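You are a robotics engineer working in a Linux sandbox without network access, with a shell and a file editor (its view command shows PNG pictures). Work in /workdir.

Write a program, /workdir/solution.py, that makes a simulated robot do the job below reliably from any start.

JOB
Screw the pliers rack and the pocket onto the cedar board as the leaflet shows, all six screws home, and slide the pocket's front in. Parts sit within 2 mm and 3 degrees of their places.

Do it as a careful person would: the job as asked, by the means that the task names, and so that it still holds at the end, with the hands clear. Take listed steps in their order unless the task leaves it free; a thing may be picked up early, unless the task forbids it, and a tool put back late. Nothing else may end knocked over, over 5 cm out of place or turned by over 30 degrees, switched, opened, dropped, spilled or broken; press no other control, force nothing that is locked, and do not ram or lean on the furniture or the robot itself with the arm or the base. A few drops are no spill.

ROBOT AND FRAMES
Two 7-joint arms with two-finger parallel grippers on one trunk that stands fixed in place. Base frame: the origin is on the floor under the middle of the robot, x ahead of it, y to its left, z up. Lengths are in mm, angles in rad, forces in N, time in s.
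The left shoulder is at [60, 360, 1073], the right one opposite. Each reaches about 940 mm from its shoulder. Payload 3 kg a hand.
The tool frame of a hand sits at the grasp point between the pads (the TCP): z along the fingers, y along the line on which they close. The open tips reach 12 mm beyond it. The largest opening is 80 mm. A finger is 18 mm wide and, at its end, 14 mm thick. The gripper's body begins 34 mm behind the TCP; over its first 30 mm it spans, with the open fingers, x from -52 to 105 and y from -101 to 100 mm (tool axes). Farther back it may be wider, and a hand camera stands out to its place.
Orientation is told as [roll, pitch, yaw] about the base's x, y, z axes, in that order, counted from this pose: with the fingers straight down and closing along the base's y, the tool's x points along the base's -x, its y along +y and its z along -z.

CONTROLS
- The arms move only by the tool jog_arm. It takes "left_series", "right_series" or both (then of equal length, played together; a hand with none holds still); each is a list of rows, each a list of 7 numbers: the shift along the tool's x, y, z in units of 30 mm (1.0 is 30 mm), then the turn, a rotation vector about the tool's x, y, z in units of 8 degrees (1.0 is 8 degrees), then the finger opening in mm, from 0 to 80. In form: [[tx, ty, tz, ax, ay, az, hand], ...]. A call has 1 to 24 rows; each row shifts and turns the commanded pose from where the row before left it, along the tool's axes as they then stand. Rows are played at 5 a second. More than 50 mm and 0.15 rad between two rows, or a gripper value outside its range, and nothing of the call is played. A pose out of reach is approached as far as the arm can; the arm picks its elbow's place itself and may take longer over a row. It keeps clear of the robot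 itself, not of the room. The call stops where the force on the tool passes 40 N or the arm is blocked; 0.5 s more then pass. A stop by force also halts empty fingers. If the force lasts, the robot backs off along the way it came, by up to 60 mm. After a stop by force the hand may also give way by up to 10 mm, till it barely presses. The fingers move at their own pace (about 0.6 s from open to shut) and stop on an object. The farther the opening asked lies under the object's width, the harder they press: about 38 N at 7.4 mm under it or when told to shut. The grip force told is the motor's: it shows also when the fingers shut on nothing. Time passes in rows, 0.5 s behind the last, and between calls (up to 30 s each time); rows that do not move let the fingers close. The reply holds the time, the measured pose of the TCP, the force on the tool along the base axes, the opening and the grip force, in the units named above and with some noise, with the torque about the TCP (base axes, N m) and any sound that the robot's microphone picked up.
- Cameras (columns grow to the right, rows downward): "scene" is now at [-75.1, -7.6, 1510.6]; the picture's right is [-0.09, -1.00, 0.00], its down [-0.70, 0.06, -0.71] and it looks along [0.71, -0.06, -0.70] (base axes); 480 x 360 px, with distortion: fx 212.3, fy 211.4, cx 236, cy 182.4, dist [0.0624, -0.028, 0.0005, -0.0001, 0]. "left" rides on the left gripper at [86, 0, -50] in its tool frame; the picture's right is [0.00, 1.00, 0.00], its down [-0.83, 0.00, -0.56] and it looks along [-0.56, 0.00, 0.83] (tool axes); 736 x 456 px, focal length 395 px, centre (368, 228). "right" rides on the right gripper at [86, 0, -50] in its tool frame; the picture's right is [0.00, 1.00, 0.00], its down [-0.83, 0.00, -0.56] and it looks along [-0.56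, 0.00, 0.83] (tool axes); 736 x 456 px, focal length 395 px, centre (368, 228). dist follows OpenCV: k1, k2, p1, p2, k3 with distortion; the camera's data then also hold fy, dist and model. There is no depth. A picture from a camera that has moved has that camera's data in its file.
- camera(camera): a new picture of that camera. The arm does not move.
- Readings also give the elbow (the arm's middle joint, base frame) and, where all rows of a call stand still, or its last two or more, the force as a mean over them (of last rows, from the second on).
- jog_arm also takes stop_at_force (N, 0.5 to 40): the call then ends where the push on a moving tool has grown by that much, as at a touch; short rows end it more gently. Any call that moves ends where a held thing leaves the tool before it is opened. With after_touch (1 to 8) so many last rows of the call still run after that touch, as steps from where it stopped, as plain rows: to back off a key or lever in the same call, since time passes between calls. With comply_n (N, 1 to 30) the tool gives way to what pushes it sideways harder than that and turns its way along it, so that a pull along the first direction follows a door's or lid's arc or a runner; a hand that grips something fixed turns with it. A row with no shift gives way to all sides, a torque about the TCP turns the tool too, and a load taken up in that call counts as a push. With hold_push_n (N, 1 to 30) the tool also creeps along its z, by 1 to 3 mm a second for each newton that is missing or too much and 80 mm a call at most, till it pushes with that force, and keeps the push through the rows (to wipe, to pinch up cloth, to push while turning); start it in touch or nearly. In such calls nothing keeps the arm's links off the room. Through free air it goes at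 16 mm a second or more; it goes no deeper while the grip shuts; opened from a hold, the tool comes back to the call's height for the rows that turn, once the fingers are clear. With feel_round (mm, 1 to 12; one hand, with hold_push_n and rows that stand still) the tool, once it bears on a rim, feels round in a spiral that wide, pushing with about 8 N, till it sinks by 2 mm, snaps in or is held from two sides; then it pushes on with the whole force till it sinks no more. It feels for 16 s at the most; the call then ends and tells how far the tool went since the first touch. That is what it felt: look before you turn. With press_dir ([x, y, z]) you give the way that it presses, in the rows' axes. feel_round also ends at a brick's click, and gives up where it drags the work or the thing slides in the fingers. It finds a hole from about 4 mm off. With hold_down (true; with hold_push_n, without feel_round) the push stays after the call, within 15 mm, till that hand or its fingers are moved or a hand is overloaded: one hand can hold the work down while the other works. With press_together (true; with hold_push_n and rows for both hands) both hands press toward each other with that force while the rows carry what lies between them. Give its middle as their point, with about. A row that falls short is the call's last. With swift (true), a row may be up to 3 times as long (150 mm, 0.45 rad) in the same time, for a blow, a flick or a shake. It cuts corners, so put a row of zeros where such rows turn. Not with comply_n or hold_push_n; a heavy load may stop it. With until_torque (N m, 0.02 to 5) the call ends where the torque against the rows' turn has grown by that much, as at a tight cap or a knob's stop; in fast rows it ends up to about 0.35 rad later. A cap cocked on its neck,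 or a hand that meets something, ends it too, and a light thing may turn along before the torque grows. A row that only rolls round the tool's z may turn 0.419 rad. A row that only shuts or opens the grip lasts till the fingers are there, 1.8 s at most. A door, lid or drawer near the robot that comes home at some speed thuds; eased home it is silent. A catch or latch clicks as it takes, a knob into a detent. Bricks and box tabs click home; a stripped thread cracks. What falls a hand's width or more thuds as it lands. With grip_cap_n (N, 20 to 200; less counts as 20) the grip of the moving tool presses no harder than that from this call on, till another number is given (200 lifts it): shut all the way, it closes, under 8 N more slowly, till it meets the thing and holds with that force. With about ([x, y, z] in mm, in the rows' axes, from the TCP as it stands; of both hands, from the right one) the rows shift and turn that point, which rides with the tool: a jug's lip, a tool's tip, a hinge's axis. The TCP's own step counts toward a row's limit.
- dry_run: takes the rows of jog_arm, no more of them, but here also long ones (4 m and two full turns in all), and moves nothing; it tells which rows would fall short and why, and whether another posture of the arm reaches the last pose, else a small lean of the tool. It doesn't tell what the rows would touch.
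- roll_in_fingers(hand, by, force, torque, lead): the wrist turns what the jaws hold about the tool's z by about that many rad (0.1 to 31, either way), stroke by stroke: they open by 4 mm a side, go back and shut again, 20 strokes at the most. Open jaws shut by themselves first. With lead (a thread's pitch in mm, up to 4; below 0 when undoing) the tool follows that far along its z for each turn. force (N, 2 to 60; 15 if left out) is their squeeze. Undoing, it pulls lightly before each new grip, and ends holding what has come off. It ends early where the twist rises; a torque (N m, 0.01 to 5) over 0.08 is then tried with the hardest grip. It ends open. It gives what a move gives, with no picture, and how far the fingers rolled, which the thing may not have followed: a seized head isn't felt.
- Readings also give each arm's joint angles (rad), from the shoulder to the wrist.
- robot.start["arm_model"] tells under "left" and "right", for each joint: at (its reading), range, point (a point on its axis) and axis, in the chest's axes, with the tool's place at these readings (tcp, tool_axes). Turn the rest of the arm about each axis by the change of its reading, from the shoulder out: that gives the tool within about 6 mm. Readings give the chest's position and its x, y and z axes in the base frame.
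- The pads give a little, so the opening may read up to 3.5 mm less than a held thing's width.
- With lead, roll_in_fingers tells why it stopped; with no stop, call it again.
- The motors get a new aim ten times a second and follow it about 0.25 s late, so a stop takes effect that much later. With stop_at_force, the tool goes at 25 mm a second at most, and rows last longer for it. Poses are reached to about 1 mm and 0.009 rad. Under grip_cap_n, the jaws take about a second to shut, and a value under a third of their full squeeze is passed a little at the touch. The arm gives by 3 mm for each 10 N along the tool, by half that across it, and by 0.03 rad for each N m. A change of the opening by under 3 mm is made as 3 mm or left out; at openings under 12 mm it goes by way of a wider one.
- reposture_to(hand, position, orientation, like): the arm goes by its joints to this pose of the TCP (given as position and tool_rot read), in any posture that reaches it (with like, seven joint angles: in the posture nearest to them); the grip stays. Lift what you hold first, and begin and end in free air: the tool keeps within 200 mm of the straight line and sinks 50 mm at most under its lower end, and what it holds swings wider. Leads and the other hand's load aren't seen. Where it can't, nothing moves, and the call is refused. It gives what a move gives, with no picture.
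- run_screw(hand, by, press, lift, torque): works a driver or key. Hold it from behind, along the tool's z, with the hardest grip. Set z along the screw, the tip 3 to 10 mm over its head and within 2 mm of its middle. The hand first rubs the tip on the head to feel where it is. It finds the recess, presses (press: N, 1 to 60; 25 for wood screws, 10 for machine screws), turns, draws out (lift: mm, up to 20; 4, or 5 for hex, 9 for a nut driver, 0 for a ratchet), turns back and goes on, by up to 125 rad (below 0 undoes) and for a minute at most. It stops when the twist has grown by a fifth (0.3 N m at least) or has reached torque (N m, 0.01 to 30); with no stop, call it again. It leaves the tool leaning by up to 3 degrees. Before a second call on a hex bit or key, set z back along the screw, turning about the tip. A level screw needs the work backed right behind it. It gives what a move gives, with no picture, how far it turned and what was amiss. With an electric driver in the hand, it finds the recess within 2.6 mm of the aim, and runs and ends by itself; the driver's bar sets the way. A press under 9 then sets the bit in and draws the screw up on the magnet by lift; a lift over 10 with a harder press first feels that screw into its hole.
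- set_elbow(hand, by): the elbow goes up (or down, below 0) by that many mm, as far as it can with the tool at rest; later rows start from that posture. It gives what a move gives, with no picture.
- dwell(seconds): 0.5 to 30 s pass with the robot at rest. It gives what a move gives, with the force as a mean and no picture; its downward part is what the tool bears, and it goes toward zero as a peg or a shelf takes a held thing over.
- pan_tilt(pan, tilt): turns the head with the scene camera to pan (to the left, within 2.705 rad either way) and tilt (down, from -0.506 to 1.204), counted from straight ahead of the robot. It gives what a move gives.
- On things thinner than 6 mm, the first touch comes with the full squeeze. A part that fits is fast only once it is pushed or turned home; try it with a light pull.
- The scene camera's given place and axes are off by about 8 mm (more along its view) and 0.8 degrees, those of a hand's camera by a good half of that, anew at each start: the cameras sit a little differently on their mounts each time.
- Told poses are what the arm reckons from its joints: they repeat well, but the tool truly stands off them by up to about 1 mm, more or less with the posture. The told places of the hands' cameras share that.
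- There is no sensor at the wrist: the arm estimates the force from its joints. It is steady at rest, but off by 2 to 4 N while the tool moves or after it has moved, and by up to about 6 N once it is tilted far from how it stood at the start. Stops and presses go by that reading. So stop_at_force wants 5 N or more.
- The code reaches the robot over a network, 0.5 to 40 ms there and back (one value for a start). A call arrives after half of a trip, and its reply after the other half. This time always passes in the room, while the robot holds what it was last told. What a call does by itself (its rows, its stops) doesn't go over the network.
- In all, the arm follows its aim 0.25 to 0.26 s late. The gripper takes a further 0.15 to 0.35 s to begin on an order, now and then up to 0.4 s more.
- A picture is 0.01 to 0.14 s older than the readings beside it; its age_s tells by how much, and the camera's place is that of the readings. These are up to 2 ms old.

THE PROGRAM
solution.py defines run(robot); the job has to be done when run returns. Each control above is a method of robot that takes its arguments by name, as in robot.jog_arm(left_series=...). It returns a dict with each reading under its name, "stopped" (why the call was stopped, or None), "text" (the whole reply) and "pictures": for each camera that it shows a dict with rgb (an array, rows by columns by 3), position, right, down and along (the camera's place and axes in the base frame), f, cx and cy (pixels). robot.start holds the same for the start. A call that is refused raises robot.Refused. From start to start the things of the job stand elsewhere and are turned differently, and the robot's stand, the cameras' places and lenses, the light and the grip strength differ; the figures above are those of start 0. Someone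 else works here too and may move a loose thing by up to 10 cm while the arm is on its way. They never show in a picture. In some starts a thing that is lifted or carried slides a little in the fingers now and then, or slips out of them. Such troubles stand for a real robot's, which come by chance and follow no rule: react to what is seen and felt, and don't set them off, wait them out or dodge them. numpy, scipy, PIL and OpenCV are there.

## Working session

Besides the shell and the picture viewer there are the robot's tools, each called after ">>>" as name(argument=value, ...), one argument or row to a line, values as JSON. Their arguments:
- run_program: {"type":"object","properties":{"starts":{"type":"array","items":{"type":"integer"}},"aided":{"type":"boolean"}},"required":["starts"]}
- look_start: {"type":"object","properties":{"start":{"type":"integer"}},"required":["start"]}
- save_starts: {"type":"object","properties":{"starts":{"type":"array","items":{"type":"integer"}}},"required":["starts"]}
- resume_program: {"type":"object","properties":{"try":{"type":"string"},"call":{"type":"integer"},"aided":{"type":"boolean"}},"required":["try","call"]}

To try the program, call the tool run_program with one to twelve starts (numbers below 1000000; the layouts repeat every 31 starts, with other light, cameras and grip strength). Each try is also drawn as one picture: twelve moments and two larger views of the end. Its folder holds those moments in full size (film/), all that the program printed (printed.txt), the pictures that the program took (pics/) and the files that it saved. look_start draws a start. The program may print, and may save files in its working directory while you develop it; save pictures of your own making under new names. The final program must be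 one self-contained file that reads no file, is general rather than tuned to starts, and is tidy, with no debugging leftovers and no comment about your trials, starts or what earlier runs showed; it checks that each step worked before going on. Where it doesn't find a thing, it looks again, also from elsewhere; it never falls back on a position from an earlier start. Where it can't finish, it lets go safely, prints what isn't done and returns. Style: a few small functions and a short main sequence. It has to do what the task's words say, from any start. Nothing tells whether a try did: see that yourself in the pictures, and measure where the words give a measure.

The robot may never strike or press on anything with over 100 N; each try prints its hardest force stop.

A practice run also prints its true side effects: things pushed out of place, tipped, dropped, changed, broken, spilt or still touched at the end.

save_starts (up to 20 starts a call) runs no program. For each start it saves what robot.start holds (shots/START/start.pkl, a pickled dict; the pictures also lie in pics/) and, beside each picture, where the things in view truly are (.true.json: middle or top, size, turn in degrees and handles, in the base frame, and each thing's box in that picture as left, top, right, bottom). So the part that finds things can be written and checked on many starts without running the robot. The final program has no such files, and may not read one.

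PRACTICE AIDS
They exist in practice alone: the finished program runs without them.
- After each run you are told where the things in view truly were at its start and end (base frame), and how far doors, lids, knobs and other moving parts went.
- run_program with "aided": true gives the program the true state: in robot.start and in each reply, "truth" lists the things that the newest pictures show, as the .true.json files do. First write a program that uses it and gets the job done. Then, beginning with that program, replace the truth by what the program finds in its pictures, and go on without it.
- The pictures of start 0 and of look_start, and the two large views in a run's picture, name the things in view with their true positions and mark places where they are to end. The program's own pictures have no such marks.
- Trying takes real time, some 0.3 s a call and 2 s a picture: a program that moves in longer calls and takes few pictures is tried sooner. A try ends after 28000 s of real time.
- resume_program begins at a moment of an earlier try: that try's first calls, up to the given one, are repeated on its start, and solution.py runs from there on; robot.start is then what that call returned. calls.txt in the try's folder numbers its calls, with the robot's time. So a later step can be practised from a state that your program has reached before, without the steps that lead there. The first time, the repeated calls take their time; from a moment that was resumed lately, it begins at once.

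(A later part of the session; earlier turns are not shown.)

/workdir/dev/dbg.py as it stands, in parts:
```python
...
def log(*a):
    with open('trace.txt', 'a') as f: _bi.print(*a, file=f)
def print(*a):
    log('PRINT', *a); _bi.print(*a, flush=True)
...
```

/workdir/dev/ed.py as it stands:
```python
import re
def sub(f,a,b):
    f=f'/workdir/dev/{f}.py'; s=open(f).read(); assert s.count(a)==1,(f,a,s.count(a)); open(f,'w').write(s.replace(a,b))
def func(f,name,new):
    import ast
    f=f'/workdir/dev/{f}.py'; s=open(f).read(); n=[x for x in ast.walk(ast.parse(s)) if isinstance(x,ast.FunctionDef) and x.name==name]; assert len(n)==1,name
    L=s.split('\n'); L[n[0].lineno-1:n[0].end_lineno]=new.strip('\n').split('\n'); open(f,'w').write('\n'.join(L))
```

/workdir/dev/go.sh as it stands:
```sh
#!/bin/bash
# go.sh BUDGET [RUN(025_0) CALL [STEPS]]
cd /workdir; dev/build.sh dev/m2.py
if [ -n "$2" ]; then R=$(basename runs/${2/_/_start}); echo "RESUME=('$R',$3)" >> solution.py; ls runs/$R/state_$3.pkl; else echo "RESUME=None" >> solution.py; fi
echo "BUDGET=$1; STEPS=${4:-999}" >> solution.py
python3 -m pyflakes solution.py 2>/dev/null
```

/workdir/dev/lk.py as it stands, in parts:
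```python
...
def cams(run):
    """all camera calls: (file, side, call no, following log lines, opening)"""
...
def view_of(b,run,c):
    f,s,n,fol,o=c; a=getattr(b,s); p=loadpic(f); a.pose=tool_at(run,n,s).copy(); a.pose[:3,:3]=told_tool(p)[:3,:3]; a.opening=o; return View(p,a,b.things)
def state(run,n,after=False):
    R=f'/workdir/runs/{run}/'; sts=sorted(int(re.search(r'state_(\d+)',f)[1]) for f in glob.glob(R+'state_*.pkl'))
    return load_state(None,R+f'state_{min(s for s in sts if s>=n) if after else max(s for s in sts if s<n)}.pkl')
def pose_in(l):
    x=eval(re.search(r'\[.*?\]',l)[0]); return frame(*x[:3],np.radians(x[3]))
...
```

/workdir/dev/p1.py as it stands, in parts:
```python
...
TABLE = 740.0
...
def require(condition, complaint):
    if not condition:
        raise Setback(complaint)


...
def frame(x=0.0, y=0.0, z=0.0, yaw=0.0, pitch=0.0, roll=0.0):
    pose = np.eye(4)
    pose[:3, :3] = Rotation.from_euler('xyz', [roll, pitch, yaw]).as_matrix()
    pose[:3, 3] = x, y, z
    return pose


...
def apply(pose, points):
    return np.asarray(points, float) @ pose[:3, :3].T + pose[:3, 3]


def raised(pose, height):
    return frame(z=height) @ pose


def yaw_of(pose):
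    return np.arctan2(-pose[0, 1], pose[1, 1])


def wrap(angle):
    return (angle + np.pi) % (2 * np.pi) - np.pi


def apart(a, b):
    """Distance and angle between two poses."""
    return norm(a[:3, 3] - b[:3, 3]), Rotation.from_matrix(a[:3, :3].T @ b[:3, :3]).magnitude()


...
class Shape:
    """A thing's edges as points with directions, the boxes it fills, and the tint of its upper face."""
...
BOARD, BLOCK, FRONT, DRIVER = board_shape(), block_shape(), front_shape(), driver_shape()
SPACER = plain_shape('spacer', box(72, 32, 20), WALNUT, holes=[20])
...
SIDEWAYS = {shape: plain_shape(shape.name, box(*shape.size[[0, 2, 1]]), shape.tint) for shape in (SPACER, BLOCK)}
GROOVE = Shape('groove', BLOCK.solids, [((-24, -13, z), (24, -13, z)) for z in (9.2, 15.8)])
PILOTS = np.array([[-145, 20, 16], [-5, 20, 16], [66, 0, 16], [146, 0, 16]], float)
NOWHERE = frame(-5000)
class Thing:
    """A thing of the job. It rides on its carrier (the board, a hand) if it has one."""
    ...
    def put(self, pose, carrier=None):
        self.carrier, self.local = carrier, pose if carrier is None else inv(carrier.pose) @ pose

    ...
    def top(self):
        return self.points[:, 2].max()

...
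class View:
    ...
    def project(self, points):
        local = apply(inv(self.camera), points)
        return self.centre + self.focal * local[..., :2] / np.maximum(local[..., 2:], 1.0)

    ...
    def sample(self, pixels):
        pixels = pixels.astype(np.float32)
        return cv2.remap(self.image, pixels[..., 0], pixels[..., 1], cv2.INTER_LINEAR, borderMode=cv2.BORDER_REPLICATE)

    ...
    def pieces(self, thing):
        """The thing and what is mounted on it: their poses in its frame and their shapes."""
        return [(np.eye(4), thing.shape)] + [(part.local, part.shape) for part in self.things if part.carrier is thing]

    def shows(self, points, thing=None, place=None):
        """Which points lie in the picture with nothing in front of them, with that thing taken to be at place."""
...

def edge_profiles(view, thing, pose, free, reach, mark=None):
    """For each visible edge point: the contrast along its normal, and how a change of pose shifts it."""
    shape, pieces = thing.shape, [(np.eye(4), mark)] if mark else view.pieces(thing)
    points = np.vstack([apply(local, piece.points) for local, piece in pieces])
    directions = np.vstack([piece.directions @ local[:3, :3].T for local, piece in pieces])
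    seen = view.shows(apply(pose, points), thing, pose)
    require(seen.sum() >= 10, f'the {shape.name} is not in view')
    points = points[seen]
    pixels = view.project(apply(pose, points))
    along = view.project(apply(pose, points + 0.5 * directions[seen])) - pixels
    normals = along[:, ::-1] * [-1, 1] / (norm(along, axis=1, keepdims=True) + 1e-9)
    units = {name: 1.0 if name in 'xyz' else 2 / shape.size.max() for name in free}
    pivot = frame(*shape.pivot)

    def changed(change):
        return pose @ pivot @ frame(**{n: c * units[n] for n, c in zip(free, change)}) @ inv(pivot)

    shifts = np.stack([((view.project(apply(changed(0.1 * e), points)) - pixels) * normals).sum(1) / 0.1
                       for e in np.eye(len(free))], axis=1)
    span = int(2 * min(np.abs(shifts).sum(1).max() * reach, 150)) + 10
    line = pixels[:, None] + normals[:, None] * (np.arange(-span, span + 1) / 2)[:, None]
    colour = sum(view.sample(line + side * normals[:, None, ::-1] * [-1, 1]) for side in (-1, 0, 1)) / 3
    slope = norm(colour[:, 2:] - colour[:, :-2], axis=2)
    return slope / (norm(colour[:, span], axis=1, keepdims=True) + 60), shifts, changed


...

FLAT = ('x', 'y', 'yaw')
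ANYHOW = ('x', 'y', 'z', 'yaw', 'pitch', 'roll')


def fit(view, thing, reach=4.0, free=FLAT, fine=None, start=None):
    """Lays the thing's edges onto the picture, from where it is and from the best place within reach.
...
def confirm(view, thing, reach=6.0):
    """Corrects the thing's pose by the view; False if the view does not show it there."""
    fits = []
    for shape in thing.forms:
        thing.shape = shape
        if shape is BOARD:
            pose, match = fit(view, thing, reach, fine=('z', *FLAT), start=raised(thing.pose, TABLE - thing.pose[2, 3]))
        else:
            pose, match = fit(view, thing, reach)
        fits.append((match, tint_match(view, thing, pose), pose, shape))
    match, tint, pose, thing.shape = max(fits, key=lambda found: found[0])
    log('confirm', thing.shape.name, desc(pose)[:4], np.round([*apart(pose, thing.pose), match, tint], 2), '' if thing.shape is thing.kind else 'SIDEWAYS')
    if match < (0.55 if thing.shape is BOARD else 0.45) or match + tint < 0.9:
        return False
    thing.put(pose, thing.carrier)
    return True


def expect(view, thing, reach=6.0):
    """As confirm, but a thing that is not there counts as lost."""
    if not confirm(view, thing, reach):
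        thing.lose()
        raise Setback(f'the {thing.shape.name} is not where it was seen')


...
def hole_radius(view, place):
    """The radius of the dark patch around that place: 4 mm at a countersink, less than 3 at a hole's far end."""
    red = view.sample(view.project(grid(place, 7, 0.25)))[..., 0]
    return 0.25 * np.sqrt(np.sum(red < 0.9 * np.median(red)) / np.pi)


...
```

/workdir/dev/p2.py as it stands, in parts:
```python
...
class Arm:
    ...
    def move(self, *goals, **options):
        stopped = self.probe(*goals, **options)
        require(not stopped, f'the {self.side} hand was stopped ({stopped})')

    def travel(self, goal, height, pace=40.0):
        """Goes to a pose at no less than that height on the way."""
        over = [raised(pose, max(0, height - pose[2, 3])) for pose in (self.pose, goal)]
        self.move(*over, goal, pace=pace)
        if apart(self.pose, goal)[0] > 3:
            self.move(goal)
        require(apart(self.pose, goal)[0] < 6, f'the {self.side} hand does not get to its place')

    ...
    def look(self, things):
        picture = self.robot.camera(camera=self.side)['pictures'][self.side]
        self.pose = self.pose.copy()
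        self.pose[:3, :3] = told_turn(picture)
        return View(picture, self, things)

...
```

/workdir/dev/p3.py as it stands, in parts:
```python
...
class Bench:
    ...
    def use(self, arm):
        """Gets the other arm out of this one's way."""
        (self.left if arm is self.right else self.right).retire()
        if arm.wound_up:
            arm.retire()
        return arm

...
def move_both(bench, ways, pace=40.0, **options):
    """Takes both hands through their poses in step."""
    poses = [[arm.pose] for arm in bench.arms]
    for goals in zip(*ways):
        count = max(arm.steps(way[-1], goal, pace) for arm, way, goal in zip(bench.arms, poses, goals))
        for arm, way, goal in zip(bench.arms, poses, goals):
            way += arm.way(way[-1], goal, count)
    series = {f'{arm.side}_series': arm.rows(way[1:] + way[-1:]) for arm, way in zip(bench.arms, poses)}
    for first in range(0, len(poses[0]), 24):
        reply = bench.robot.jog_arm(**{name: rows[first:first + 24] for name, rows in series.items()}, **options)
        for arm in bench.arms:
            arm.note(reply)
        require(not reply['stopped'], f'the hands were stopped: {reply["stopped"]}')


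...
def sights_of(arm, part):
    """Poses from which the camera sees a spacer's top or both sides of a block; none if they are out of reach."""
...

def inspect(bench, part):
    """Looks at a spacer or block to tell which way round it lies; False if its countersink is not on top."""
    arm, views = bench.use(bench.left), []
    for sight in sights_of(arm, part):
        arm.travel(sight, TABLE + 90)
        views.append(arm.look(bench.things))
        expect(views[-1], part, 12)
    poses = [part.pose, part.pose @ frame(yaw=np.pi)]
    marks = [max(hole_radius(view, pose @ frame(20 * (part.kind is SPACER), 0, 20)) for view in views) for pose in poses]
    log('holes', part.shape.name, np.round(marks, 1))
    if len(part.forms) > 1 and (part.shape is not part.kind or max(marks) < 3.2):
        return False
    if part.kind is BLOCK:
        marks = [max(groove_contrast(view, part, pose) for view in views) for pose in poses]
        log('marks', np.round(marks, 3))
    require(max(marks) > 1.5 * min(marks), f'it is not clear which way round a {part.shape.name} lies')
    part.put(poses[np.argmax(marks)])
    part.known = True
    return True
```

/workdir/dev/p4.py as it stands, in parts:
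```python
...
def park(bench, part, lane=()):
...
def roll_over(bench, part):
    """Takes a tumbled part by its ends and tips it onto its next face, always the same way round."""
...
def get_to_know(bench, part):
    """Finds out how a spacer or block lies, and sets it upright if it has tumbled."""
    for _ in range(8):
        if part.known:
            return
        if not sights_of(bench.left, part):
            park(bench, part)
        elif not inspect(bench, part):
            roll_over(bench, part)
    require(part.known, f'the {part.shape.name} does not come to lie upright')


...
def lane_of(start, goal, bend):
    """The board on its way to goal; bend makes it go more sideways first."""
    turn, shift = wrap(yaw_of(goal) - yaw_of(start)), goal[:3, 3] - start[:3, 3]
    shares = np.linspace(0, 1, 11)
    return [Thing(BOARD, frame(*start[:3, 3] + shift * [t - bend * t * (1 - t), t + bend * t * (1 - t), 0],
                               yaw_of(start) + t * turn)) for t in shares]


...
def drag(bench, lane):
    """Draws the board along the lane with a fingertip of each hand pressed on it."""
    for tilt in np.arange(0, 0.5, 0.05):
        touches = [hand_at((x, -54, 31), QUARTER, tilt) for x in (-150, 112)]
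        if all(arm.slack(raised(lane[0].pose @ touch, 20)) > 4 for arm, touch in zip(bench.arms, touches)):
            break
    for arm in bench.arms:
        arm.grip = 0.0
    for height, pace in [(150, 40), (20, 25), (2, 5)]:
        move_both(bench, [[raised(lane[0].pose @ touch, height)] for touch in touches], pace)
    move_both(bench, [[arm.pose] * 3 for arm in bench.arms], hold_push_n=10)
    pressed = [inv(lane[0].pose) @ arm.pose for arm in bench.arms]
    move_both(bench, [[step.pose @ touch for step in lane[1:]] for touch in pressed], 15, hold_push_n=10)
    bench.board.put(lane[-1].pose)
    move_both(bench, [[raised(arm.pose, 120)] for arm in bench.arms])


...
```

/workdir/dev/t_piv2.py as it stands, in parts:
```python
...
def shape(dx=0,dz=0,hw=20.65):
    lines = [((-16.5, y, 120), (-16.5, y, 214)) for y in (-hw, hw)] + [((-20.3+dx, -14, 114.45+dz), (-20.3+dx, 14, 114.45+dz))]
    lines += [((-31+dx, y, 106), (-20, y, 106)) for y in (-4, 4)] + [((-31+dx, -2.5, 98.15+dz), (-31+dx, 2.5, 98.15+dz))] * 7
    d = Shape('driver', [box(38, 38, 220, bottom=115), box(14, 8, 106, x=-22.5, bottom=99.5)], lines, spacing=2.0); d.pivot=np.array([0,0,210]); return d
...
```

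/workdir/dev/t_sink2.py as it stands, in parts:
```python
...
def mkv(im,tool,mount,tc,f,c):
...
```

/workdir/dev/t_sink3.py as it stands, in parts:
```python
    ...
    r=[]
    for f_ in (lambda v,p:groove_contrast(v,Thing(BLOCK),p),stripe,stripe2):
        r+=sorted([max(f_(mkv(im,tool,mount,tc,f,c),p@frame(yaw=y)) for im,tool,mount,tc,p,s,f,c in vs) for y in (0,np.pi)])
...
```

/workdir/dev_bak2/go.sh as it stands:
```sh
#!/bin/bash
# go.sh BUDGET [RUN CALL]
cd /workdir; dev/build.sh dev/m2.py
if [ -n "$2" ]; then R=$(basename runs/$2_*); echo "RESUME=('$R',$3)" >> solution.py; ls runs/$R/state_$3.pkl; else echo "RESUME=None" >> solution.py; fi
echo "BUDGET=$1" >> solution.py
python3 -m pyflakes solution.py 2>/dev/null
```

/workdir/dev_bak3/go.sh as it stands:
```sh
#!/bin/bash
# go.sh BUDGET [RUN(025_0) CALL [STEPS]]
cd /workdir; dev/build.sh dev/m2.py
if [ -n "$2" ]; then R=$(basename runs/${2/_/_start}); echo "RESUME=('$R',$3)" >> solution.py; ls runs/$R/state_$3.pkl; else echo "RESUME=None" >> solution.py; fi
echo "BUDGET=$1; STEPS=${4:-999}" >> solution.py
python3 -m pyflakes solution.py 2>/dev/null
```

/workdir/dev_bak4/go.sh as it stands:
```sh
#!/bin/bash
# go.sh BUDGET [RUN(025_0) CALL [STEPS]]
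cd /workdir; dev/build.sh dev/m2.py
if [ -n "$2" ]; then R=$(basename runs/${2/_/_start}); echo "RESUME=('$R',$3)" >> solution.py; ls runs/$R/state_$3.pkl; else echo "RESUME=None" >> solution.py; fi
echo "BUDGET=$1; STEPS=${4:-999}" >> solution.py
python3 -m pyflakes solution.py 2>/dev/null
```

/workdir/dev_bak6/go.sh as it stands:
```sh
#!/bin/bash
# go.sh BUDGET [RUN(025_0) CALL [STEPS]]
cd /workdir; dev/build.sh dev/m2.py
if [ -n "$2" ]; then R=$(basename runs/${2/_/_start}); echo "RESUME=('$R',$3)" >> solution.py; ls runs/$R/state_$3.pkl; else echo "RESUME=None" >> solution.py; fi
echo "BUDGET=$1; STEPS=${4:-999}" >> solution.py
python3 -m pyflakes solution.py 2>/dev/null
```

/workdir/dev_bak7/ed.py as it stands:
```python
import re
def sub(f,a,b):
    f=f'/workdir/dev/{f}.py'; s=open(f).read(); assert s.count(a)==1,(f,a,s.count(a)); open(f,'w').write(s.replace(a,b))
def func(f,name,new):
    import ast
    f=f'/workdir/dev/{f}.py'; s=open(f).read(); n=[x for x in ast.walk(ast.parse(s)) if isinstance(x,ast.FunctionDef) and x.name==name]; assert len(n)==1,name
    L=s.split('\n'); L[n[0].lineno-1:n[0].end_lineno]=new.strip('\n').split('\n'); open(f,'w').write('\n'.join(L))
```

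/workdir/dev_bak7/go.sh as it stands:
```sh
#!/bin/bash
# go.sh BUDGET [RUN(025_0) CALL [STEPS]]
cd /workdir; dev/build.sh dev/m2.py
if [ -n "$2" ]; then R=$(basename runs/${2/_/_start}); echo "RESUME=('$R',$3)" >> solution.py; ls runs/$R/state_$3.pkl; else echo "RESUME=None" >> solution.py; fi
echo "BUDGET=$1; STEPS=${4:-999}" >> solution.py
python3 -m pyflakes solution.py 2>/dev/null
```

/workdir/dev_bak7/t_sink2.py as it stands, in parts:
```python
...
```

```bash
cd /workdir/dev; python3 - <<'E'
from ed import *
sub('p1',"""GROOVE = Shape('groove', BLOCK.solids, [((-24, -13, z), (24, -13, z)) for z in (9.2, 15.8)])
""","")
sub('p1',"def edge_profiles(view, thing, pose, free, reach, mark=None):","def edge_profiles(view, thing, pose, free, reach):")
sub('p1',"    shape, pieces = thing.shape, [(np.eye(4), mark)] if mark else view.pieces(thing)\n","    shape, pieces = thing.shape, view.pieces(thing)\n")
func('p1','groove_contrast','''def groove_shade(view, block, pose):
    """How dark a stripe the view shows along the side where a block at that pose has its groove."""
    points = apply(pose, [[(x, -13.5, z) for x in range(-22, 23, 2)] for z in np.arange(18.5, 3, -0.5)])
    if view.shows(points, block, pose).mean() < 0.9:
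        return 0.0
    red = np.log(view.sample(view.project(points))[..., 0].mean(1) + 10)
    return max(min(red[:row].max(), red[row:].max()) - red[row] for row in range(4, 22))
''')
sub('p1',"""FLAT = ('x', 'y', 'yaw')
""","""FLAT = ('x', 'y', 'yaw')
LEVEL = ('x', 'y', 'z', 'yaw')
""")
sub('p1',"""            pose, match = fit(view, thing, reach, fine=('z', *FLAT), start=raised(thing.pose, TABLE - thing.pose[2, 3]))
        else:
            pose, match = fit(view, thing, reach)
""","""            starts = [raised(thing.pose, TABLE + error - thing.pose[2, 3]) for error in (0, -1.5, 1.5)]
            pose, match = max((fit(view, thing, reach, fine=LEVEL, start=start) for start in starts), key=lambda found: found[1])
        else:
            pose, match = fit(view, thing, reach)
            match = max(match, fit(view, thing, 0, LEVEL, start=pose)[1])
""")
func('p3','inspect','''def inspect(bench, part):
    """Looks at a spacer or block to tell which way round it lies; False if its countersink is not on top."""
    arm, holes, grooves = bench.use(bench.left), [], []
    for sight in sights_of(arm, part):
        arm.travel(sight, TABLE + 90)
        view = arm.look(bench.things)
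        expect(view, part, 12)
        ways_round = [part.pose, part.pose @ frame(yaw=np.pi)]
        holes.append([hole_radius(view, pose @ frame(20 * (part.kind is SPACER), 0, 20)) for pose in ways_round])
        grooves.append([groove_shade(view, part, pose) for pose in ways_round])
    log('marks', part.shape.name, np.round(holes, 1).tolist(), np.round(grooves, 2).tolist())
    if len(part.forms) > 1 and (part.shape is not part.kind or np.max(holes) < 3.2):
        return False
    marks = np.max(grooves if part.kind is BLOCK else holes, axis=0)
    part.put(ways_round[marks.argmax()])
    part.known = marks.max() > 1.3 * marks.min() + 0.06
    return True
''')
sub('p4',"""        if not sights_of(bench.left, part):
            park(bench, part)
        elif not inspect(bench, part):
            roll_over(bench, part)
""","""        if sights_of(bench.left, part) and not inspect(bench, part):
            roll_over(bench, part)
        elif not part.known:
            park(bench, part)
""")
sub('p4',"""    turn, shift = wrap(yaw_of(goal) - yaw_of(start)), goal[:3, 3] - start[:3, 3]
    shares = np.linspace(0, 1, 11)
    return [Thing(BOARD, frame(*start[:3, 3] + shift * [t - bend * t * (1 - t), t + bend * t * (1 - t), 0],
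                               yaw_of(start) + t * turn)) for t in shares]
""","""    turn, shift = wrap(yaw_of(goal) - yaw_of(start)), goal[:2, 3] - start[:2, 3]
    return [Thing(BOARD, frame(*start[:2, 3] + shift * [t - bend * t * (1 - t), t + bend * t * (1 - t)], TABLE,
                               yaw_of(start) + t * turn)) for t in np.linspace(0, 1, 11)]
""")
sub('p4',"""    move_both(bench, [[step.pose @ touch for step in lane[1:]] for touch in pressed], 15, hold_push_n=10)
""","""    steps = lane[1:] if apart(lane[0].pose, lane[-1].pose)[0] > 60 else lane[-1:]
    move_both(bench, [[step.pose @ touch for step in steps] for touch in pressed], 22, hold_push_n=10)
""")
sub('p2',"""        require(not stopped, f'the {self.side} hand was stopped ({stopped})')""","""        require(not stopped, str(stopped).split(';')[0])""")
sub('p3',"""        require(not reply['stopped'], f'the hands were stopped: {reply["stopped"]}')""","""        require(not reply['stopped'], str(reply['stopped']).split(';')[0])""")
E
cat > t_sink4.py <<'E'
exec(open('t_sink2.py').read().split("ims=[]")[0])
A=[]
for run,n,kind,l,vs in data:
    if 'block' not in kind or vs[0][5]: continue
    A.append(sorted([max(groove_shade(mkv(im,tool,mount,tc,f,c),Thing(BLOCK),p@frame(yaw=y)) for im,tool,mount,tc,p,s,f,c in vs) for y in (0,np.pi)]))
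print(np.percentile(A,[0,5,50,95,100],axis=0).round(3))
E
python3 t_sink4.py
cat > t_conf2.py <<'E'
from lk import *
# board confirms by the left camera: old against new
import random
for run in ('049_start179','049_start165','049_start180'):
    for c in cams(run):
        l=[l for l in c[3] if l.startswith('confirm board')]
        if not l or not any(x.startswith(('hold','mounted')) for x in c[3]): continue
        b=state(run,c[2]); old=pose_in(l[0]); m=float(l[0].rstrip(' ]').split()[-2])
        held=[x for x in c[3] if x.startswith('hold')]
        v=view_of(b,run,c); t=time.time()
        rs=[fit(v,b.board,6,fine=LEVEL,start=raised(b.board.pose,TABLE+e-b.board.pose[2,3])) for e in (0,-1.5,1.5)]
        print(run[-3:],c[2],'H' if held else 'M',m,*[f'{np.round((p-old)[:3,3],1)}{k:.2f}' for p,k in rs],round(time.time()-t,2))
E
python3 t_conf2.py
```

```text
[[0.    0.119]
 [0.    0.254]
 [0.    0.359]
 [0.    0.539]
 [0.003 0.554]]
179 165 H 0.94 [ 0. -0. -0.]0.68 [ 0.3  0.2 -2.7]0.53 [ 0. -0. -0.]0.67 0.18
179 173 M 0.99 [ 2.1  0.7 -1.5]0.40 [ 3.6  1.2 -2.5]0.40 [0. 0. 0.]0.49 0.17
179 252 H 0.55 [-2.3 -2.  -0.6]0.47 [-2.  -3.5 -1.7]0.50 [-2.5 -2.1  1.6]0.86 0.2
179 280 H 0.67 [ 0.  -0.2 -0.2]0.52 [ 0.4 -0.9 -2.8]0.52 [-0.1  0.5  0.4]0.88 0.19
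179 287 M 0.97 [-0.  0. -0.]0.57 [ 3.9 -1.9 -2.7]0.37 [-0.  0. -0.]0.57 0.18
179 345 H 0.8 [-0. -0.  0.]0.38 [ 1.1 -0.1 -1. ]0.34 [-1.9  0.4  1.9]0.42 0.19
179 358 M 0.66 [-0.2  1.5  1.3]0.68 [ 2.1 -2.4 -1.4]0.46 [-0.3  1.5  1.2]0.68 0.18
179 371 M 0.67 [-0.4  1.   0.9]0.68 [ 2.  -2.4 -1.9]0.43 [-0.4  1.   0.9]0.68 0.18
179 388 M 0.87 [0.1 0.  0.1]0.66 [-0.7 -4.  -2.8]0.41 [0.1 0.  0.1]0.66 0.18
179 403 M 0.91 [ 0. -0.  0.]0.72 [ 2.5 -4.6 -2.8]0.42 [ 0. -0.  0.]0.72 0.18
179 493 H 0.92 [-0.  0.  0.]0.84 [ 0.5 -0.  -3.3]0.43 [-0.1  0.1  0.1]0.85 0.23
179 500 M 0.73 [-0.2 -0.2  0.3]0.75 [ 1.4 -2.6 -2.4]0.39 [-0.2 -0.2  0.3]0.75 0.23
179 558 H 0.86 [-0.  0.  0.]0.81 [ 2.7  1.4 -2.2]0.49 [-0.  0.  0.]0.81 0.27
179 566 M 0.8 [ 0.1  0.2 -0.2]0.57 [ 1.6  2.7 -3.1]0.39 [-0.1  0.  -0. ]0.62 0.25
179 651 H 0.9 [ 0. -0. -0.]0.65 [ 2.  -1.6 -3.4]0.40 [ 0. -0. -0.]0.65 0.26
179 659 M 0.8 [-0.  0. -0.]0.48 [ 1.7 -0.7 -3.5]0.32 [-0.1  0.   0. ]0.47 0.27
165 89 H 0.91 [-0. -0.  0.]0.70 [-0.1 -0.   0. ]0.70 [-0.8 -0.1  2.7]0.47 0.16
165 96 M 0.96 [-0.  0. -0.]0.69 [-0.  0. -0.]0.69 [-0.3 -0.7  2.9]0.52 0.16
165 164 H 0.88 [0. 0. 0.]0.85 [0. 0. 0.]0.85 [-0.6 -0.   2.9]0.37 0.19
165 174 M 0.96 [-0.  0.  0.]0.75 [0.  1.6 0.1]0.71 [-0.1  0.5  0.4]0.61 0.19
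165 215 H 0.82 [ 0. -0.  0.]0.56 [ 0. -0.  0.]0.56 [-1.4  0.6  1.9]0.32 0.18
165 223 M 0.9 [-0.1 -0.2  0. ]0.70 [-0. -0.  0.]0.69 [-0.  -0.   0.1]0.69 0.18
165 240 M 0.92 [-0.  0.  0.]0.70 [-0.  0.  0.]0.70 [-0.  0.  0.]0.70 0.18
165 350 H 0.88 [ 0.  0. -0.]0.84 [ 0.  0. -0.]0.84 [-1.2 -0.1  1.6]0.49 0.24
165 356 M 0.96 [ 0. -0.  0.]0.83 [ 0. -0.  0.]0.83 [-0.   0.8  0.8]0.54 0.24
165 412 H 0.83 [-0.  0. -0.]0.79 [-0.  0. -0.]0.79 [-0.2 -0.5  1.9]0.45 0.27
165 418 M 0.87 [-0.   0.1 -0. ]0.74 [-0.  0. -0.]0.74 [-0.1  0.9  2.7]0.45 0.27
165 476 H 0.88 [-0. -0. -0.]0.43 [-0.   0.  -0.1]0.43 [ 0.3 -0.1  2.9]0.20 0.29
165 482 M 0.9 [-0. -0.  0.]0.50 [-0. -0.  0.]0.50 [-0.1  0.2  0.2]0.39 0.3
180 151 H 0.91 [ 0.  0. -0.]0.61 [ 0.  0. -0.]0.61 [ 0.  0. -0.]0.61 0.19
180 158 M 0.97 [ 0. -0. -0.]0.63 [ 2.6  1.3 -1.9]0.44 [ 0. -0.  0.]0.63 0.15
180 207 H 0.62 [ 0.  0. -0.]0.54 [ 0.1  2.2 -2.2]0.42 [-0.2 -0.3  0.3]0.83 0.2
180 213 M 0.97 [-0.2  2.2  0.1]0.68 [ 2.2  2.5 -2. ]0.56 [-0. -0. -0.]0.72 0.19
180 251 H 0.88 [ 0.3 -0.1 -0.2]0.50 [ 0.5 -0.1 -0.5]0.49 [-1.1  0.1  1.3]0.46 0.19
180 260 M 0.87 [-0.  0. -0.]0.70 [ 1.8 -3.4 -2.3]0.52 [-0.  0.  0.]0.69 0.17
180 274 M 0.9 [-0. -0.  0.]0.68 [ 1.5 -3.4 -2.1]0.49 [-0. -0.  0.]0.68 0.17
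180 398 H 0.77 [0. 0. 0.]0.72 [ 0.4  0.4 -0.7]0.58 [0.  0.1 0. ]0.72 0.22
180 406 M 0.96 [-0. -0. -0.]0.82 [ 0.2  0.4 -0.6]0.63 [-0. -0. -0.]0.83 0.23
180 444 H 0.77 [ 0. -0. -0.]0.74 [ 5.   3.8 -3.2]0.39 [ 0. -0. -0.]0.74 0.26
180 452 M 0.8 [-0. -0.  0.]0.68 [ 2.6  1.5 -1.9]0.48 [-0. -0.  0.]0.68 0.26
180 469 M 0.85 [ 0. -0.  0.]0.74 [ 2.7  1.3 -1.7]0.47 [ 0. -0.  0.]0.74 0.26
180 526 H 0.83 [-0.   0.1 -0. ]0.63 [-0.4 -0.4 -1.7]0.37 [-0.   0.1 -0. ]0.63 0.27
180 534 M 0.76 [-0. -0.  0.]0.47 [ 1.3 -1.  -3.6]0.32 [-0. -0.  0.]0.48 0.26
```

```bash
cd /workdir; dev/go.sh 10; cp -r dev dev_bak8
```

```text
(no output)
```

>>> run_program(
  starts=[181,183,184,185,158,160,161,162,163,164],
)

```text
start 181: the program ran to its end; ended at 728 s after 450 calls; force stops 0; side effects: none; picture: runs/050_start181/film.png
truly, at the start (base frame, mm): cedar board middle [785.0, 77.0, 749.0], turned -102.0 degrees; walnut spacer middle [588.0, 258.0, 750.0], turned -148.0 degrees; walnut spacer middle [630.0, 381.0, 750.0], turned -155.0 degrees; pliers bar middle [590.0, 88.0, 747.0], turned -95.0 degrees; grooved cherry block middle [731.0, 343.0, 750.0], turned 163.0 degrees; grooved cherry block middle [828.0, 340.0, 750.0], turned -25.0 degrees; pocket front middle [915.0, 355.0, 750.0], turned 7.0 degrees; wood screw middle [673.0, -222.0, 761.0], turned -129.0 degrees; wood screw middle [654.0, -245.0, 761.0], turned -129.0 degrees; wood screw middle [636.0, -269.0, 761.0], turned -129.0 degrees; wood screw middle [697.0, -241.0, 761.0], turned -129.0 degrees; wood screw middle [678.0, -264.0, 761.0], turned -129.0 degrees; wood screw middle [659.0, -287.0, 761.0], turned -129.0 degrees; screw stand middle [666.0, -254.0, 754.0], turned -129.0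 degrees; electric cross screwdriver middle [846.0, -279.0, 899.0], turned -123.0 degrees; way bar (green end pushed in: it drives in; red: o middle [843.0, -276.0, 848.0], slid to 5.0 (shut -5.0, open 5.0)
truly, at the end (base frame, mm): 
truly, parts that move: way bar (green end pushed in: it drives in; red: o slides from -5 (shut) to 5 (open) mm: 5 at the start, 5 to 5 on the way, 5 at the end; electric cross screwdriver shaft turns from 0 (shut) to 360 (open) degrees: 0 at the start, -14383.5 to 0 on the way, -14383.5 at the end

start 183: the program ran to its end; ended at 119 s after 79 calls; force stops 0; side effects: none; picture: runs/050_start183/film.png
truly, at the start (base frame, mm): cedar board middle [755.0, -3.0, 749.0], turned -89.0 degrees; walnut spacer middle [645.0, 261.0, 750.0], turned 172.0 degrees; walnut spacer middle [638.0, 335.0, 750.0], turned -168.0 degrees; pliers bar middle [592.0, 2.0, 747.0], turned -92.0 degrees; grooved cherry block middle [779.0, 223.0, 750.0], turned 160.0 degrees; grooved cherry block middle [757.0, 308.0, 750.0], turned -15.0 degrees; pocket front middle [866.0, 396.0, 750.0], turned 144.0 degrees; wood screw middle [616.0, -129.0, 761.0], turned -104.0 degrees; wood screw middle [609.0, -158.0, 761.0], turned -104.0 degrees; wood screw middle [602.0, -187.0, 761.0], turned -104.0 degrees; wood screw middle [646.0, -137.0, 761.0], turned -104.0 degrees; wood screw middle [638.0, -166.0, 761.0], turned -104.0 degrees; wood screw middle [631.0, -195.0, 761.0], turned -104.0 degrees; electric cross screwdriver middle [754.0, -265.0, 899.0], turned -81.0 degrees; way bar (green end pushed in: it drives in; red: o middle [749.0, -266.0, 848.0], slid to 5.0 (shut -5.0, open 5.0); cross screwdriver middle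 [768.0, -347.0, 841.0], turned -81.0 degrees
truly, at the end (base frame, mm): cedar board middle [755.0, -3.0, 749.0], turned -89.0 degrees; walnut spacer middle [645.0, 261.0, 750.0], turned 172.0 degrees; walnut spacer middle [638.0, 335.0, 750.0], turned -168.0 degrees; pliers bar middle [592.0, 2.0, 747.0], turned -92.0 degrees; grooved cherry block middle [779.0, 223.0, 750.0], turned 160.0 degrees; grooved cherry block middle [757.0, 308.0, 750.0], turned -15.0 degrees; pocket front middle [866.0, 396.0, 750.0], turned 144.0 degrees; wood screw middle [616.0, -129.0, 761.0], turned -104.0 degrees; wood screw middle [609.0, -158.0, 761.0], turned -104.0 degrees; wood screw middle [602.0, -187.0, 761.0], turned -104.0 degrees; wood screw middle [646.0, -137.0, 761.0], turned -104.0 degrees; wood screw middle [638.0, -166.0, 761.0], turned -104.0 degrees; wood screw middle [631.0, -195.0, 761.0], turned -104.0 degrees; cross screwdriver middle [768.0, -347.0, 841.0], turned -81.0 degrees; electric cross screwdriver middle [754.0, -267.0, 899.0], turned -79.0 degrees; way bar (green end pushed in: it drives in; red: o middle [749.0, -267.0, 848.0], slid to 5.0 (shut -5.0, open 5.0)
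truly, parts that move: way bar (green end pushed in: it drives in; red: o slides from -5 (shut) to 5 (open) mm: 5 at the start, 5 to 5 on the way, 5 at the end; electric cross screwdriver shaft turns from 0 (shut) to 360 (open) degrees: 0 at the start, 0 to 0 on the way, 0 at the end
Trying to get ready: there is no room for the board within reach of both hands.
Trying to get ready: there is no room for the board within reach of both hands.
Trying to get ready: there is no room for the board within reach of both hands.
Trying to get ready: there is no room for the board within reach of both hands.
Trying to get ready: there is no room for the board within reach of both hands.
Trying to get ready: there is no room for the board within reach of both hands.
Trying to get ready: there is no room for the board within reach of both hands.
Trying to get ready: there is no room for the board within reach of both hands.
Trying to get ready: there is no room for the board within reach of both hands.
Trying to get ready: there is no room for the board within reach of both hands.
Not done: place the left spacer

start 184: the program ran to its end; ended at 846 s after 533 calls; force stops 0; side effects: none; picture: runs/050_start184/film.png
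truly, at the start (base frame, mm): cedar board middle [821.0, -116.0, 749.0], turned -91.0 degrees; walnut spacer middle [676.0, 128.0, 750.0], turned 178.0 degrees; walnut spacer middle [737.0, 206.0, 750.0], turned 152.0 degrees; pliers bar middle [689.0, -76.0, 747.0], turned -110.0 degrees; grooved cherry block middle [864.0, 149.0, 750.0], turned -156.0 degrees; grooved cherry block middle [824.0, 216.0, 750.0], turned 33.0 degrees; pocket front middle [811.0, 345.0, 750.0], turned -82.0 degrees; wood screw middle [643.0, -321.0, 761.0], turned -65.0 degrees; wood screw middle [656.0, -348.0, 761.0], turned -65.0 degrees; wood screw middle [669.0, -375.0, 761.0], turned -65.0 degrees; wood screw middle [670.0, -308.0, 761.0], turned -65.0 degrees; wood screw middle [683.0, -335.0, 761.0], turned -65.0 degrees; wood screw middle [696.0, -362.0, 761.0], turned -65.0 degrees; screw stand middle [669.0, -342.0, 754.0], turned -65.0 degrees
truly, at the end (base frame, mm): cedar board middle [663.0, 9.0, 749.0], turned -97.0 degrees; walnut spacer middle [664.0, 14.0, 766.0], turned 173.0 degrees; walnut spacer middle [681.0, 153.0, 766.0], turned 173.0 degrees; pliers bar middle [653.0, 87.0, 783.0], turned 83.0 degrees; grooved cherry block middle [655.0, -56.0, 766.0], turned 172.0 degrees; grooved cherry block middle [646.0, -136.0, 766.0], turned -8.0 degrees; pocket front middle [655.0, -97.0, 775.0], turned -97.0 degrees; wood screw middle [655.0, -57.0, 760.0], turned 173.0 degrees; wood screw middle [683.0, 12.0, 760.0], turned -159.0 degrees; wood screw middle [644.0, 17.0, 774.0], turned 37.0 degrees; wood screw middle [645.0, -136.0, 760.0], turned 174.0 degrees; screw stand middle [660.0, -343.0, 754.0], turned -65.0 degrees
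truly, parts that move: way bar (green end pushed in: it drives in; red: o slides from -5 (shut) to 5 (open) mm: 5 at the start, 5 to 5 on the way, 5 at the end; electric cross screwdriver shaft turns from 0 (shut) to 360 (open) degrees: 0 at the start, 0 to 0 on the way, 0 at the end
Trying to drive a screw of the right spacer: it found no way there; nothing moved.
Trying to place the bar: it found no way there; nothing moved.
Trying to place the bar: it found no way there; nothing moved.
Trying to place the bar: it found no way there; nothing moved.

start 185: the program ran to its end; ended at 807 s after 503 calls; force stops 0; side effects: none; picture: runs/050_start185/film.png
truly, at the start (base frame, mm): cedar board middle [818.0, -130.0, 749.0], turned -95.0 degrees; walnut spacer middle [721.0, 152.0, 750.0], turned -154.0 degrees; walnut spacer middle [586.0, 148.0, 750.0], turned 176.0 degrees; pliers bar middle [618.0, -120.0, 747.0], turned -105.0 degrees; grooved cherry block middle [870.0, 154.0, 750.0], turned 149.0 degrees; grooved cherry block middle [884.0, 223.0, 750.0], turned 19.0 degrees; pocket front middle [741.0, 329.0, 750.0], turned -110.0 degrees; wood screw middle [643.0, -294.0, 761.0], turned -86.0 degrees; wood screw middle [645.0, -324.0, 761.0], turned -86.0 degrees; wood screw middle [647.0, -354.0, 761.0], turned -86.0 degrees; wood screw middle [673.0, -292.0, 761.0], turned -86.0 degrees; wood screw middle [675.0, -322.0, 761.0], turned -86.0 degrees; wood screw middle [677.0, -352.0, 761.0], turned -86.0 degrees; screw stand middle [660.0, -323.0, 754.0], turned -86.0 degrees; cross screwdriver middle [792.0, -491.0, 841.0], turned -128.0 degrees; electric cross screwdriver middle [842.0, -424.0, 899.0], turned -128.0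 degrees
truly, at the end (base frame, mm): 
truly, parts that move: way bar (green end pushed in: it drives in; red: o slides from -5 (shut) to 5 (open) mm: 5 at the start, 5 to 5 on the way, 5 at the end; electric cross screwdriver shaft turns from 0 (shut) to 360 (open) degrees: 0 at the start, -14951.4 to 0 on the way, -14951.4 at the end

start 158: the program ran to its end; ended at 856 s after 538 calls; force stops 0; side effects: none; picture: runs/050_start158/film.png
truly, at the start (base frame, mm): cedar board middle [785.0, -80.0, 749.0], turned -95.0 degrees; walnut spacer middle [641.0, 41.0, 750.0], turned -167.0 degrees; walnut spacer middle [679.0, 185.0, 750.0], turned 152.0 degrees; pliers bar middle [594.0, -93.0, 747.0], turned -119.0 degrees; grooved cherry block middle [771.0, 159.0, 750.0], turned 159.0 degrees; grooved cherry block middle [745.0, 256.0, 750.0], turned -14.0 degrees; pocket front middle [666.0, 336.0, 750.0], turned 164.0 degrees; wood screw middle [687.0, -326.0, 761.0], turned -91.0 degrees; wood screw middle [686.0, -356.0, 761.0], turned -91.0 degrees; wood screw middle [686.0, -386.0, 761.0], turned -91.0 degrees; wood screw middle [717.0, -326.0, 761.0], turned -91.0 degrees; wood screw middle [716.0, -356.0, 761.0], turned -91.0 degrees; wood screw middle [716.0, -386.0, 761.0], turned -91.0 degrees; screw stand middle [701.0, -356.0, 754.0], turned -91.0 degrees; electric cross screwdriver middle [899.0, -369.0, 899.0], turned -97.0 degrees; cross screwdriver middle [890.0, -452.0, 841.0], turned -97.0 degrees
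truly, at the end (base frame, mm): cedar board middle [669.0, 0.0, 749.0], turned -99.0 degrees; walnut spacer middle [690.0, 143.0, 766.0], turned 171.0 degrees; walnut spacer middle [669.0, 5.0, 766.0], turned 171.0 degrees; pliers bar middle [660.0, 77.0, 783.0], turned -99.0 degrees; grooved cherry block middle [659.0, -65.0, 766.0], turned 171.0 degrees; grooved cherry block middle [647.0, -145.0, 766.0], turned -9.0 degrees; pocket front middle [657.0, -106.0, 775.0], turned -98.0 degrees; wood screw middle [659.0, -66.0, 760.0], turned -165.0 degrees; wood screw middle [689.0, 2.0, 760.0], turned 124.0 degrees; wood screw middle [647.0, -145.0, 760.0], turned -174.0 degrees; screw stand middle [693.0, -356.0, 754.0], turned -92.0 degrees; electric cross screwdriver middle [901.0, -370.0, 899.0], turned -97.0 degrees; cross screwdriver middle [889.0, -452.0, 841.0], turned -97.0 degrees; way bar (green end pushed in: it drives in; red: o middle [896.0, -369.0, 849.0], slid to 5.0 (shut -5.0, open 5.0)
truly, parts that move: way bar (green end pushed in: it drives in; red: o slides from -5 (shut) to 5 (open) mm: 5 at the start, 5 to 5 on the way, 5 at the end; electric cross screwdriver shaft turns from 0 (shut) to 360 (open) degrees: 0 at the start, -13970.9 to 0 on the way, -13970.9 at the end
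Trying to get ready: the spacer is not where it was seen.
Trying to fetch the front: stopped in row 4 (left hand): the held thing left the tool.

start 160: the program ran to its end; ended at 785 s after 501 calls; force stops 0; side effects: none; picture: runs/050_start160/film.png
truly, at the start (base frame, mm): cedar board middle [765.0, -72.0, 749.0], turned -92.0 degrees; walnut spacer middle [611.0, 148.0, 750.0], turned 164.0 degrees; walnut spacer middle [685.0, 261.0, 750.0], turned 166.0 degrees; pliers bar middle [641.0, -93.0, 747.0], turned -83.0 degrees; grooved cherry block middle [888.0, 138.0, 750.0], turned 160.0 degrees; grooved cherry block middle [736.0, 188.0, 750.0], turned 39.0 degrees; pocket front middle [791.0, 333.0, 750.0], turned -45.0 degrees; wood screw middle [588.0, -250.0, 761.0], turned -84.0 degrees; wood screw middle [591.0, -280.0, 761.0], turned -84.0 degrees; wood screw middle [594.0, -310.0, 761.0], turned -84.0 degrees; wood screw middle [618.0, -247.0, 761.0], turned -84.0 degrees; wood screw middle [621.0, -277.0, 761.0], turned -84.0 degrees; wood screw middle [624.0, -307.0, 761.0], turned -84.0 degrees; electric cross screwdriver middle [752.0, -381.0, 899.0], turned -72.0 degrees; way bar (green end pushed in: it drives in; red: o middle [747.0, -383.0, 848.0], slid to 5.0 (shut -5.0, open 5.0); screw stand middle [606.0, -279.0, 754.0], turned -84.0 degrees
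truly, at the end (base frame, mm): cedar board middle [669.0, 10.0, 749.0], turned -95.0 degrees; walnut spacer middle [669.0, 15.0, 766.0], turned 174.0 degrees; walnut spacer middle [682.0, 154.0, 766.0], turned 174.0 degrees; pliers bar middle [656.0, 86.0, 783.0], turned -95.0 degrees; grooved cherry block middle [663.0, -56.0, 766.0], turned 174.0 degrees; grooved cherry block middle [656.0, -135.0, 766.0], turned -6.0 degrees; pocket front middle [664.0, -96.0, 775.0], turned -95.0 degrees; wood screw middle [663.0, -56.0, 760.0], turned 83.0 degrees; wood screw middle [656.0, -136.0, 760.0], turned 114.0 degrees; electric cross screwdriver middle [751.0, -378.0, 899.0], turned -72.0 degrees; way bar (green end pushed in: it drives in; red: o middle [747.0, -381.0, 848.0], slid to 5.0 (shut -5.0, open 5.0); cross screwdriver middle [778.0, -461.0, 841.0], turned -72.0 degrees; tool block middle [766.0, -421.0, 775.0], turned -72.0 degrees; screw stand middle [599.0, -279.0, 754.0], turned -85.0 degrees
truly, parts that move: way bar (green end pushed in: it drives in; red: o slides from -5 (shut) to 5 (open) mm: 5 at the start, 5 to 5 on the way, 5 at the end; electric cross screwdriver shaft turns from 0 (shut) to 360 (open) degrees: 0 at the start, -14373.6 to 0 on the way, -14373.6 at the end
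Trying to get ready: stopped in row 5 (left hand): the held thing left the tool.
Trying to place the right block: the grooved block is not where it was seen.

start 161: the program ran to its end; ended at 350 s after 218 calls; force stops 0; side effects: none; picture: runs/050_start161/film.png
truly, at the start (base frame, mm): cedar board middle [806.0, -27.0, 749.0], turned -80.0 degrees; walnut spacer middle [672.0, 199.0, 750.0], turned -176.0 degrees; walnut spacer middle [576.0, 185.0, 750.0], turned 163.0 degrees; pliers bar middle [642.0, 34.0, 747.0], turned -81.0 degrees; grooved cherry block middle [813.0, 207.0, 750.0], turned 159.0 degrees; grooved cherry block middle [858.0, 281.0, 750.0], turned 31.0 degrees; pocket front middle [751.0, 372.0, 750.0], turned 110.0 degrees; wood screw middle [622.0, -327.0, 761.0], turned -105.0 degrees; wood screw middle [614.0, -356.0, 761.0], turned -105.0 degrees; wood screw middle [606.0, -385.0, 761.0], turned -105.0 degrees; wood screw middle [651.0, -335.0, 761.0], turned -105.0 degrees; wood screw middle [643.0, -364.0, 761.0], turned -105.0 degrees; wood screw middle [635.0, -393.0, 761.0], turned -105.0 degrees; electric cross screwdriver middle [825.0, -354.0, 899.0], turned -88.0 degrees; way bar (green end pushed in: it drives in; red: o middle [821.0, -354.0, 848.0], slid to 5.0 (shut -5.0, open 5.0); screw stand middle [628.0, -360.0, 754.0], turned -105.0 degrees
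truly, at the end (base frame, mm): cedar board middle [662.0, 38.0, 749.0], turned -82.0 degrees; walnut spacer middle [741.0, 485.0, 750.0], turned 180.0 degrees; walnut spacer middle [642.0, 182.0, 766.0], turned -172.0 degrees; pliers bar middle [640.0, 440.0, 747.0], turned -90.0 degrees; grooved cherry block middle [762.0, 280.0, 750.0], turned 167.0 degrees; grooved cherry block middle [858.0, 281.0, 750.0], turned 31.0 degrees; pocket front middle [751.0, 372.0, 750.0], turned 110.0 degrees; wood screw middle [613.0, -357.0, 761.0], turned -104.0 degrees; wood screw middle [605.0, -385.0, 761.0], turned -104.0 degrees; wood screw middle [649.0, -334.0, 761.0], turned -104.0 degrees; wood screw middle [641.0, -364.0, 761.0], turned -104.0 degrees; wood screw middle [634.0, -393.0, 761.0], turned -104.0 degrees; screw stand middle [627.0, -360.0, 754.0], turned -104.0 degrees; cross screwdriver middle [829.0, -437.0, 841.0], turned -88.0 degrees; tool block middle [828.0, -396.0, 775.0], turned -88.0 degrees
truly, parts that move: way bar (green end pushed in: it drives in; red: o slides from -5 (shut) to 5 (open) mm: 5 at the start, 4.8 to 5 on the way, 4.8 at the end; electric cross screwdriver shaft turns from 0 (shut) to 360 (open) degrees: 0 at the start, -1930.8 to 0 on the way, -1930.8 at the end
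Trying to get ready: stopped in row 9 (left hand): the held thing left the tool.
Trying to place the right spacer: stopped in row 10 (right hand): the held thing left the tool.
Trying to get ready: the driver has been dropped.
Trying to get ready: the driver has been dropped.
Trying to get ready: the driver has been dropped.
Trying to get ready: the driver has been dropped.
Trying to get ready: the driver has been dropped.
Trying to get ready: the driver has been dropped.
Trying to get ready: the driver has been dropped.
Trying to get ready: the driver has been dropped.
Not done: place the right spacer

start 162: the program ran to its end; ended at 775 s after 486 calls; force stops 0; side effects: none; picture: runs/050_start162/film.png
truly, at the start (base frame, mm): cedar board middle [800.0, -36.0, 749.0], turned -107.0 degrees; walnut spacer middle [576.0, 98.0, 750.0], turned -143.0 degrees; walnut spacer middle [598.0, 196.0, 750.0], turned 167.0 degrees; pliers bar middle [598.0, -123.0, 747.0], turned -103.0 degrees; grooved cherry block middle [780.0, 196.0, 750.0], turned 173.0 degrees; grooved cherry block middle [873.0, 194.0, 750.0], turned -13.0 degrees; pocket front middle [857.0, 365.0, 750.0], turned 123.0 degrees
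truly, at the end (base frame, mm): 
truly, parts that move: way bar (green end pushed in: it drives in; red: o slides from -5 (shut) to 5 (open) mm: 5 at the start, 5 to 5 on the way, 5 at the end; electric cross screwdriver shaft turns from 0 (shut) to 360 (open) degrees: 0 at the start, -14045.4 to 0 on the way, -14045.4 at the end

start 163: the program ran to its end; ended at 758 s after 483 calls; force stops 0; side effects: none; picture: runs/050_start163/film.png
truly, at the start (base frame, mm): cedar board middle [760.0, 52.0, 749.0], turned -84.0 degrees; walnut spacer middle [575.0, 286.0, 750.0], turned 172.0 degrees; walnut spacer middle [719.0, 288.0, 750.0], turned 164.0 degrees; pliers bar middle [608.0, 34.0, 747.0], turned -85.0 degrees; grooved cherry block middle [865.0, 307.0, 750.0], turned 153.0 degrees; grooved cherry block middle [784.0, 368.0, 750.0], turned 19.0 degrees; pocket front middle [720.0, 452.0, 750.0], turned -179.0 degrees; wood screw middle [609.0, -206.0, 761.0], turned -65.0 degrees; wood screw middle [621.0, -233.0, 761.0], turned -65.0 degrees; wood screw middle [634.0, -260.0, 761.0], turned -65.0 degrees; wood screw middle [636.0, -193.0, 761.0], turned -65.0 degrees; wood screw middle [649.0, -220.0, 761.0], turned -65.0 degrees; wood screw middle [661.0, -248.0, 761.0], turned -65.0 degrees; screw stand middle [635.0, -227.0, 754.0], turned -65.0 degrees; electric cross screwdriver middle [796.0, -241.0, 899.0], turned -98.0 degrees; cross screwdriver middle [785.0, -324.0, 841.0], turned -98.0 degrees
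truly, at the end (base frame, mm): 
truly, parts that move: way bar (green end pushed in: it drives in; red: o slides from -5 (shut) to 5 (open) mm: 5 at the start, 5 to 5 on the way, 5 at the end; electric cross screwdriver shaft turns from 0 (shut) to 360 (open) degrees: 0 at the start, -14656.8 to 0 on the way, -14656.8 at the end

start 164: the program ran to its end; ended at 844 s after 528 calls; force stops 0; side effects: none; picture: runs/050_start164/film.png
truly, at the start (base frame, mm): cedar board middle [839.0, -46.0, 749.0], turned -90.0 degrees; walnut spacer middle [727.0, 211.0, 750.0], turned 172.0 degrees; walnut spacer middle [633.0, 189.0, 750.0], turned -149.0 degrees; pliers bar middle [652.0, -31.0, 747.0], turned -92.0 degrees; grooved cherry block middle [848.0, 201.0, 750.0], turned -167.0 degrees; grooved cherry block middle [848.0, 259.0, 750.0], turned 2.0 degrees; pocket front middle [823.0, 360.0, 750.0], turned 68.0 degrees; wood screw middle [669.0, -216.0, 761.0], turned -121.0 degrees; wood screw middle [653.0, -241.0, 761.0], turned -121.0 degrees; wood screw middle [638.0, -267.0, 761.0], turned -121.0 degrees; wood screw middle [694.0, -231.0, 761.0], turned -121.0 degrees; wood screw middle [679.0, -257.0, 761.0], turned -121.0 degrees; wood screw middle [663.0, -283.0, 761.0], turned -121.0 degrees; screw stand middle [666.0, -249.0, 754.0], turned -121.0 degrees; electric cross screwdriver middle [917.0, -309.0, 899.0], turned -80.0 degrees; electric cross screwdriver shaft middle [918.0, -309.0, 795.0], turned to 0.0 degrees (shut 0.0, open 360.0)
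truly, at the end (base frame, mm): cedar board middle [671.0, 30.0, 749.0], turned -91.0 degrees; walnut spacer middle [674.0, 175.0, 766.0], turned 179.0 degrees; walnut spacer middle [671.0, 35.0, 766.0], turned 179.0 degrees; pliers bar middle [653.0, 105.0, 783.0], turned 89.0 degrees; grooved cherry block middle [670.0, -36.0, 766.0], turned 178.0 degrees; grooved cherry block middle [669.0, -116.0, 766.0], turned -2.0 degrees; pocket front middle [674.0, -76.0, 775.0], turned -91.0 degrees; wood screw middle [670.0, -36.0, 760.0], turned 112.0 degrees; wood screw middle [668.0, -116.0, 760.0], turned -175.0 degrees; screw stand middle [660.0, -252.0, 754.0], turned -121.0 degrees; electric cross screwdriver middle [916.0, -310.0, 899.0], turned -80.0 degrees; cross screwdriver middle [932.0, -391.0, 841.0], turned -80.0 degrees; way bar (green end pushed in: it drives in; red: o middle [912.0, -311.0, 848.0], slid to 5.0 (shut -5.0, open 5.0)
truly, parts that move: electric cross screwdriver shaft turns from 0 (shut) to 360 (open) degrees: 0 at the start, -14152 to 0 on the way, -14152 at the end; way bar (green end pushed in: it drives in; red: o slides from -5 (shut) to 5 (open) mm: 5 at the start, 5 to 5 on the way, 5 at the end
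Trying to place the bar: stopped in row 6 (left hand): the held thing left the tool.
```

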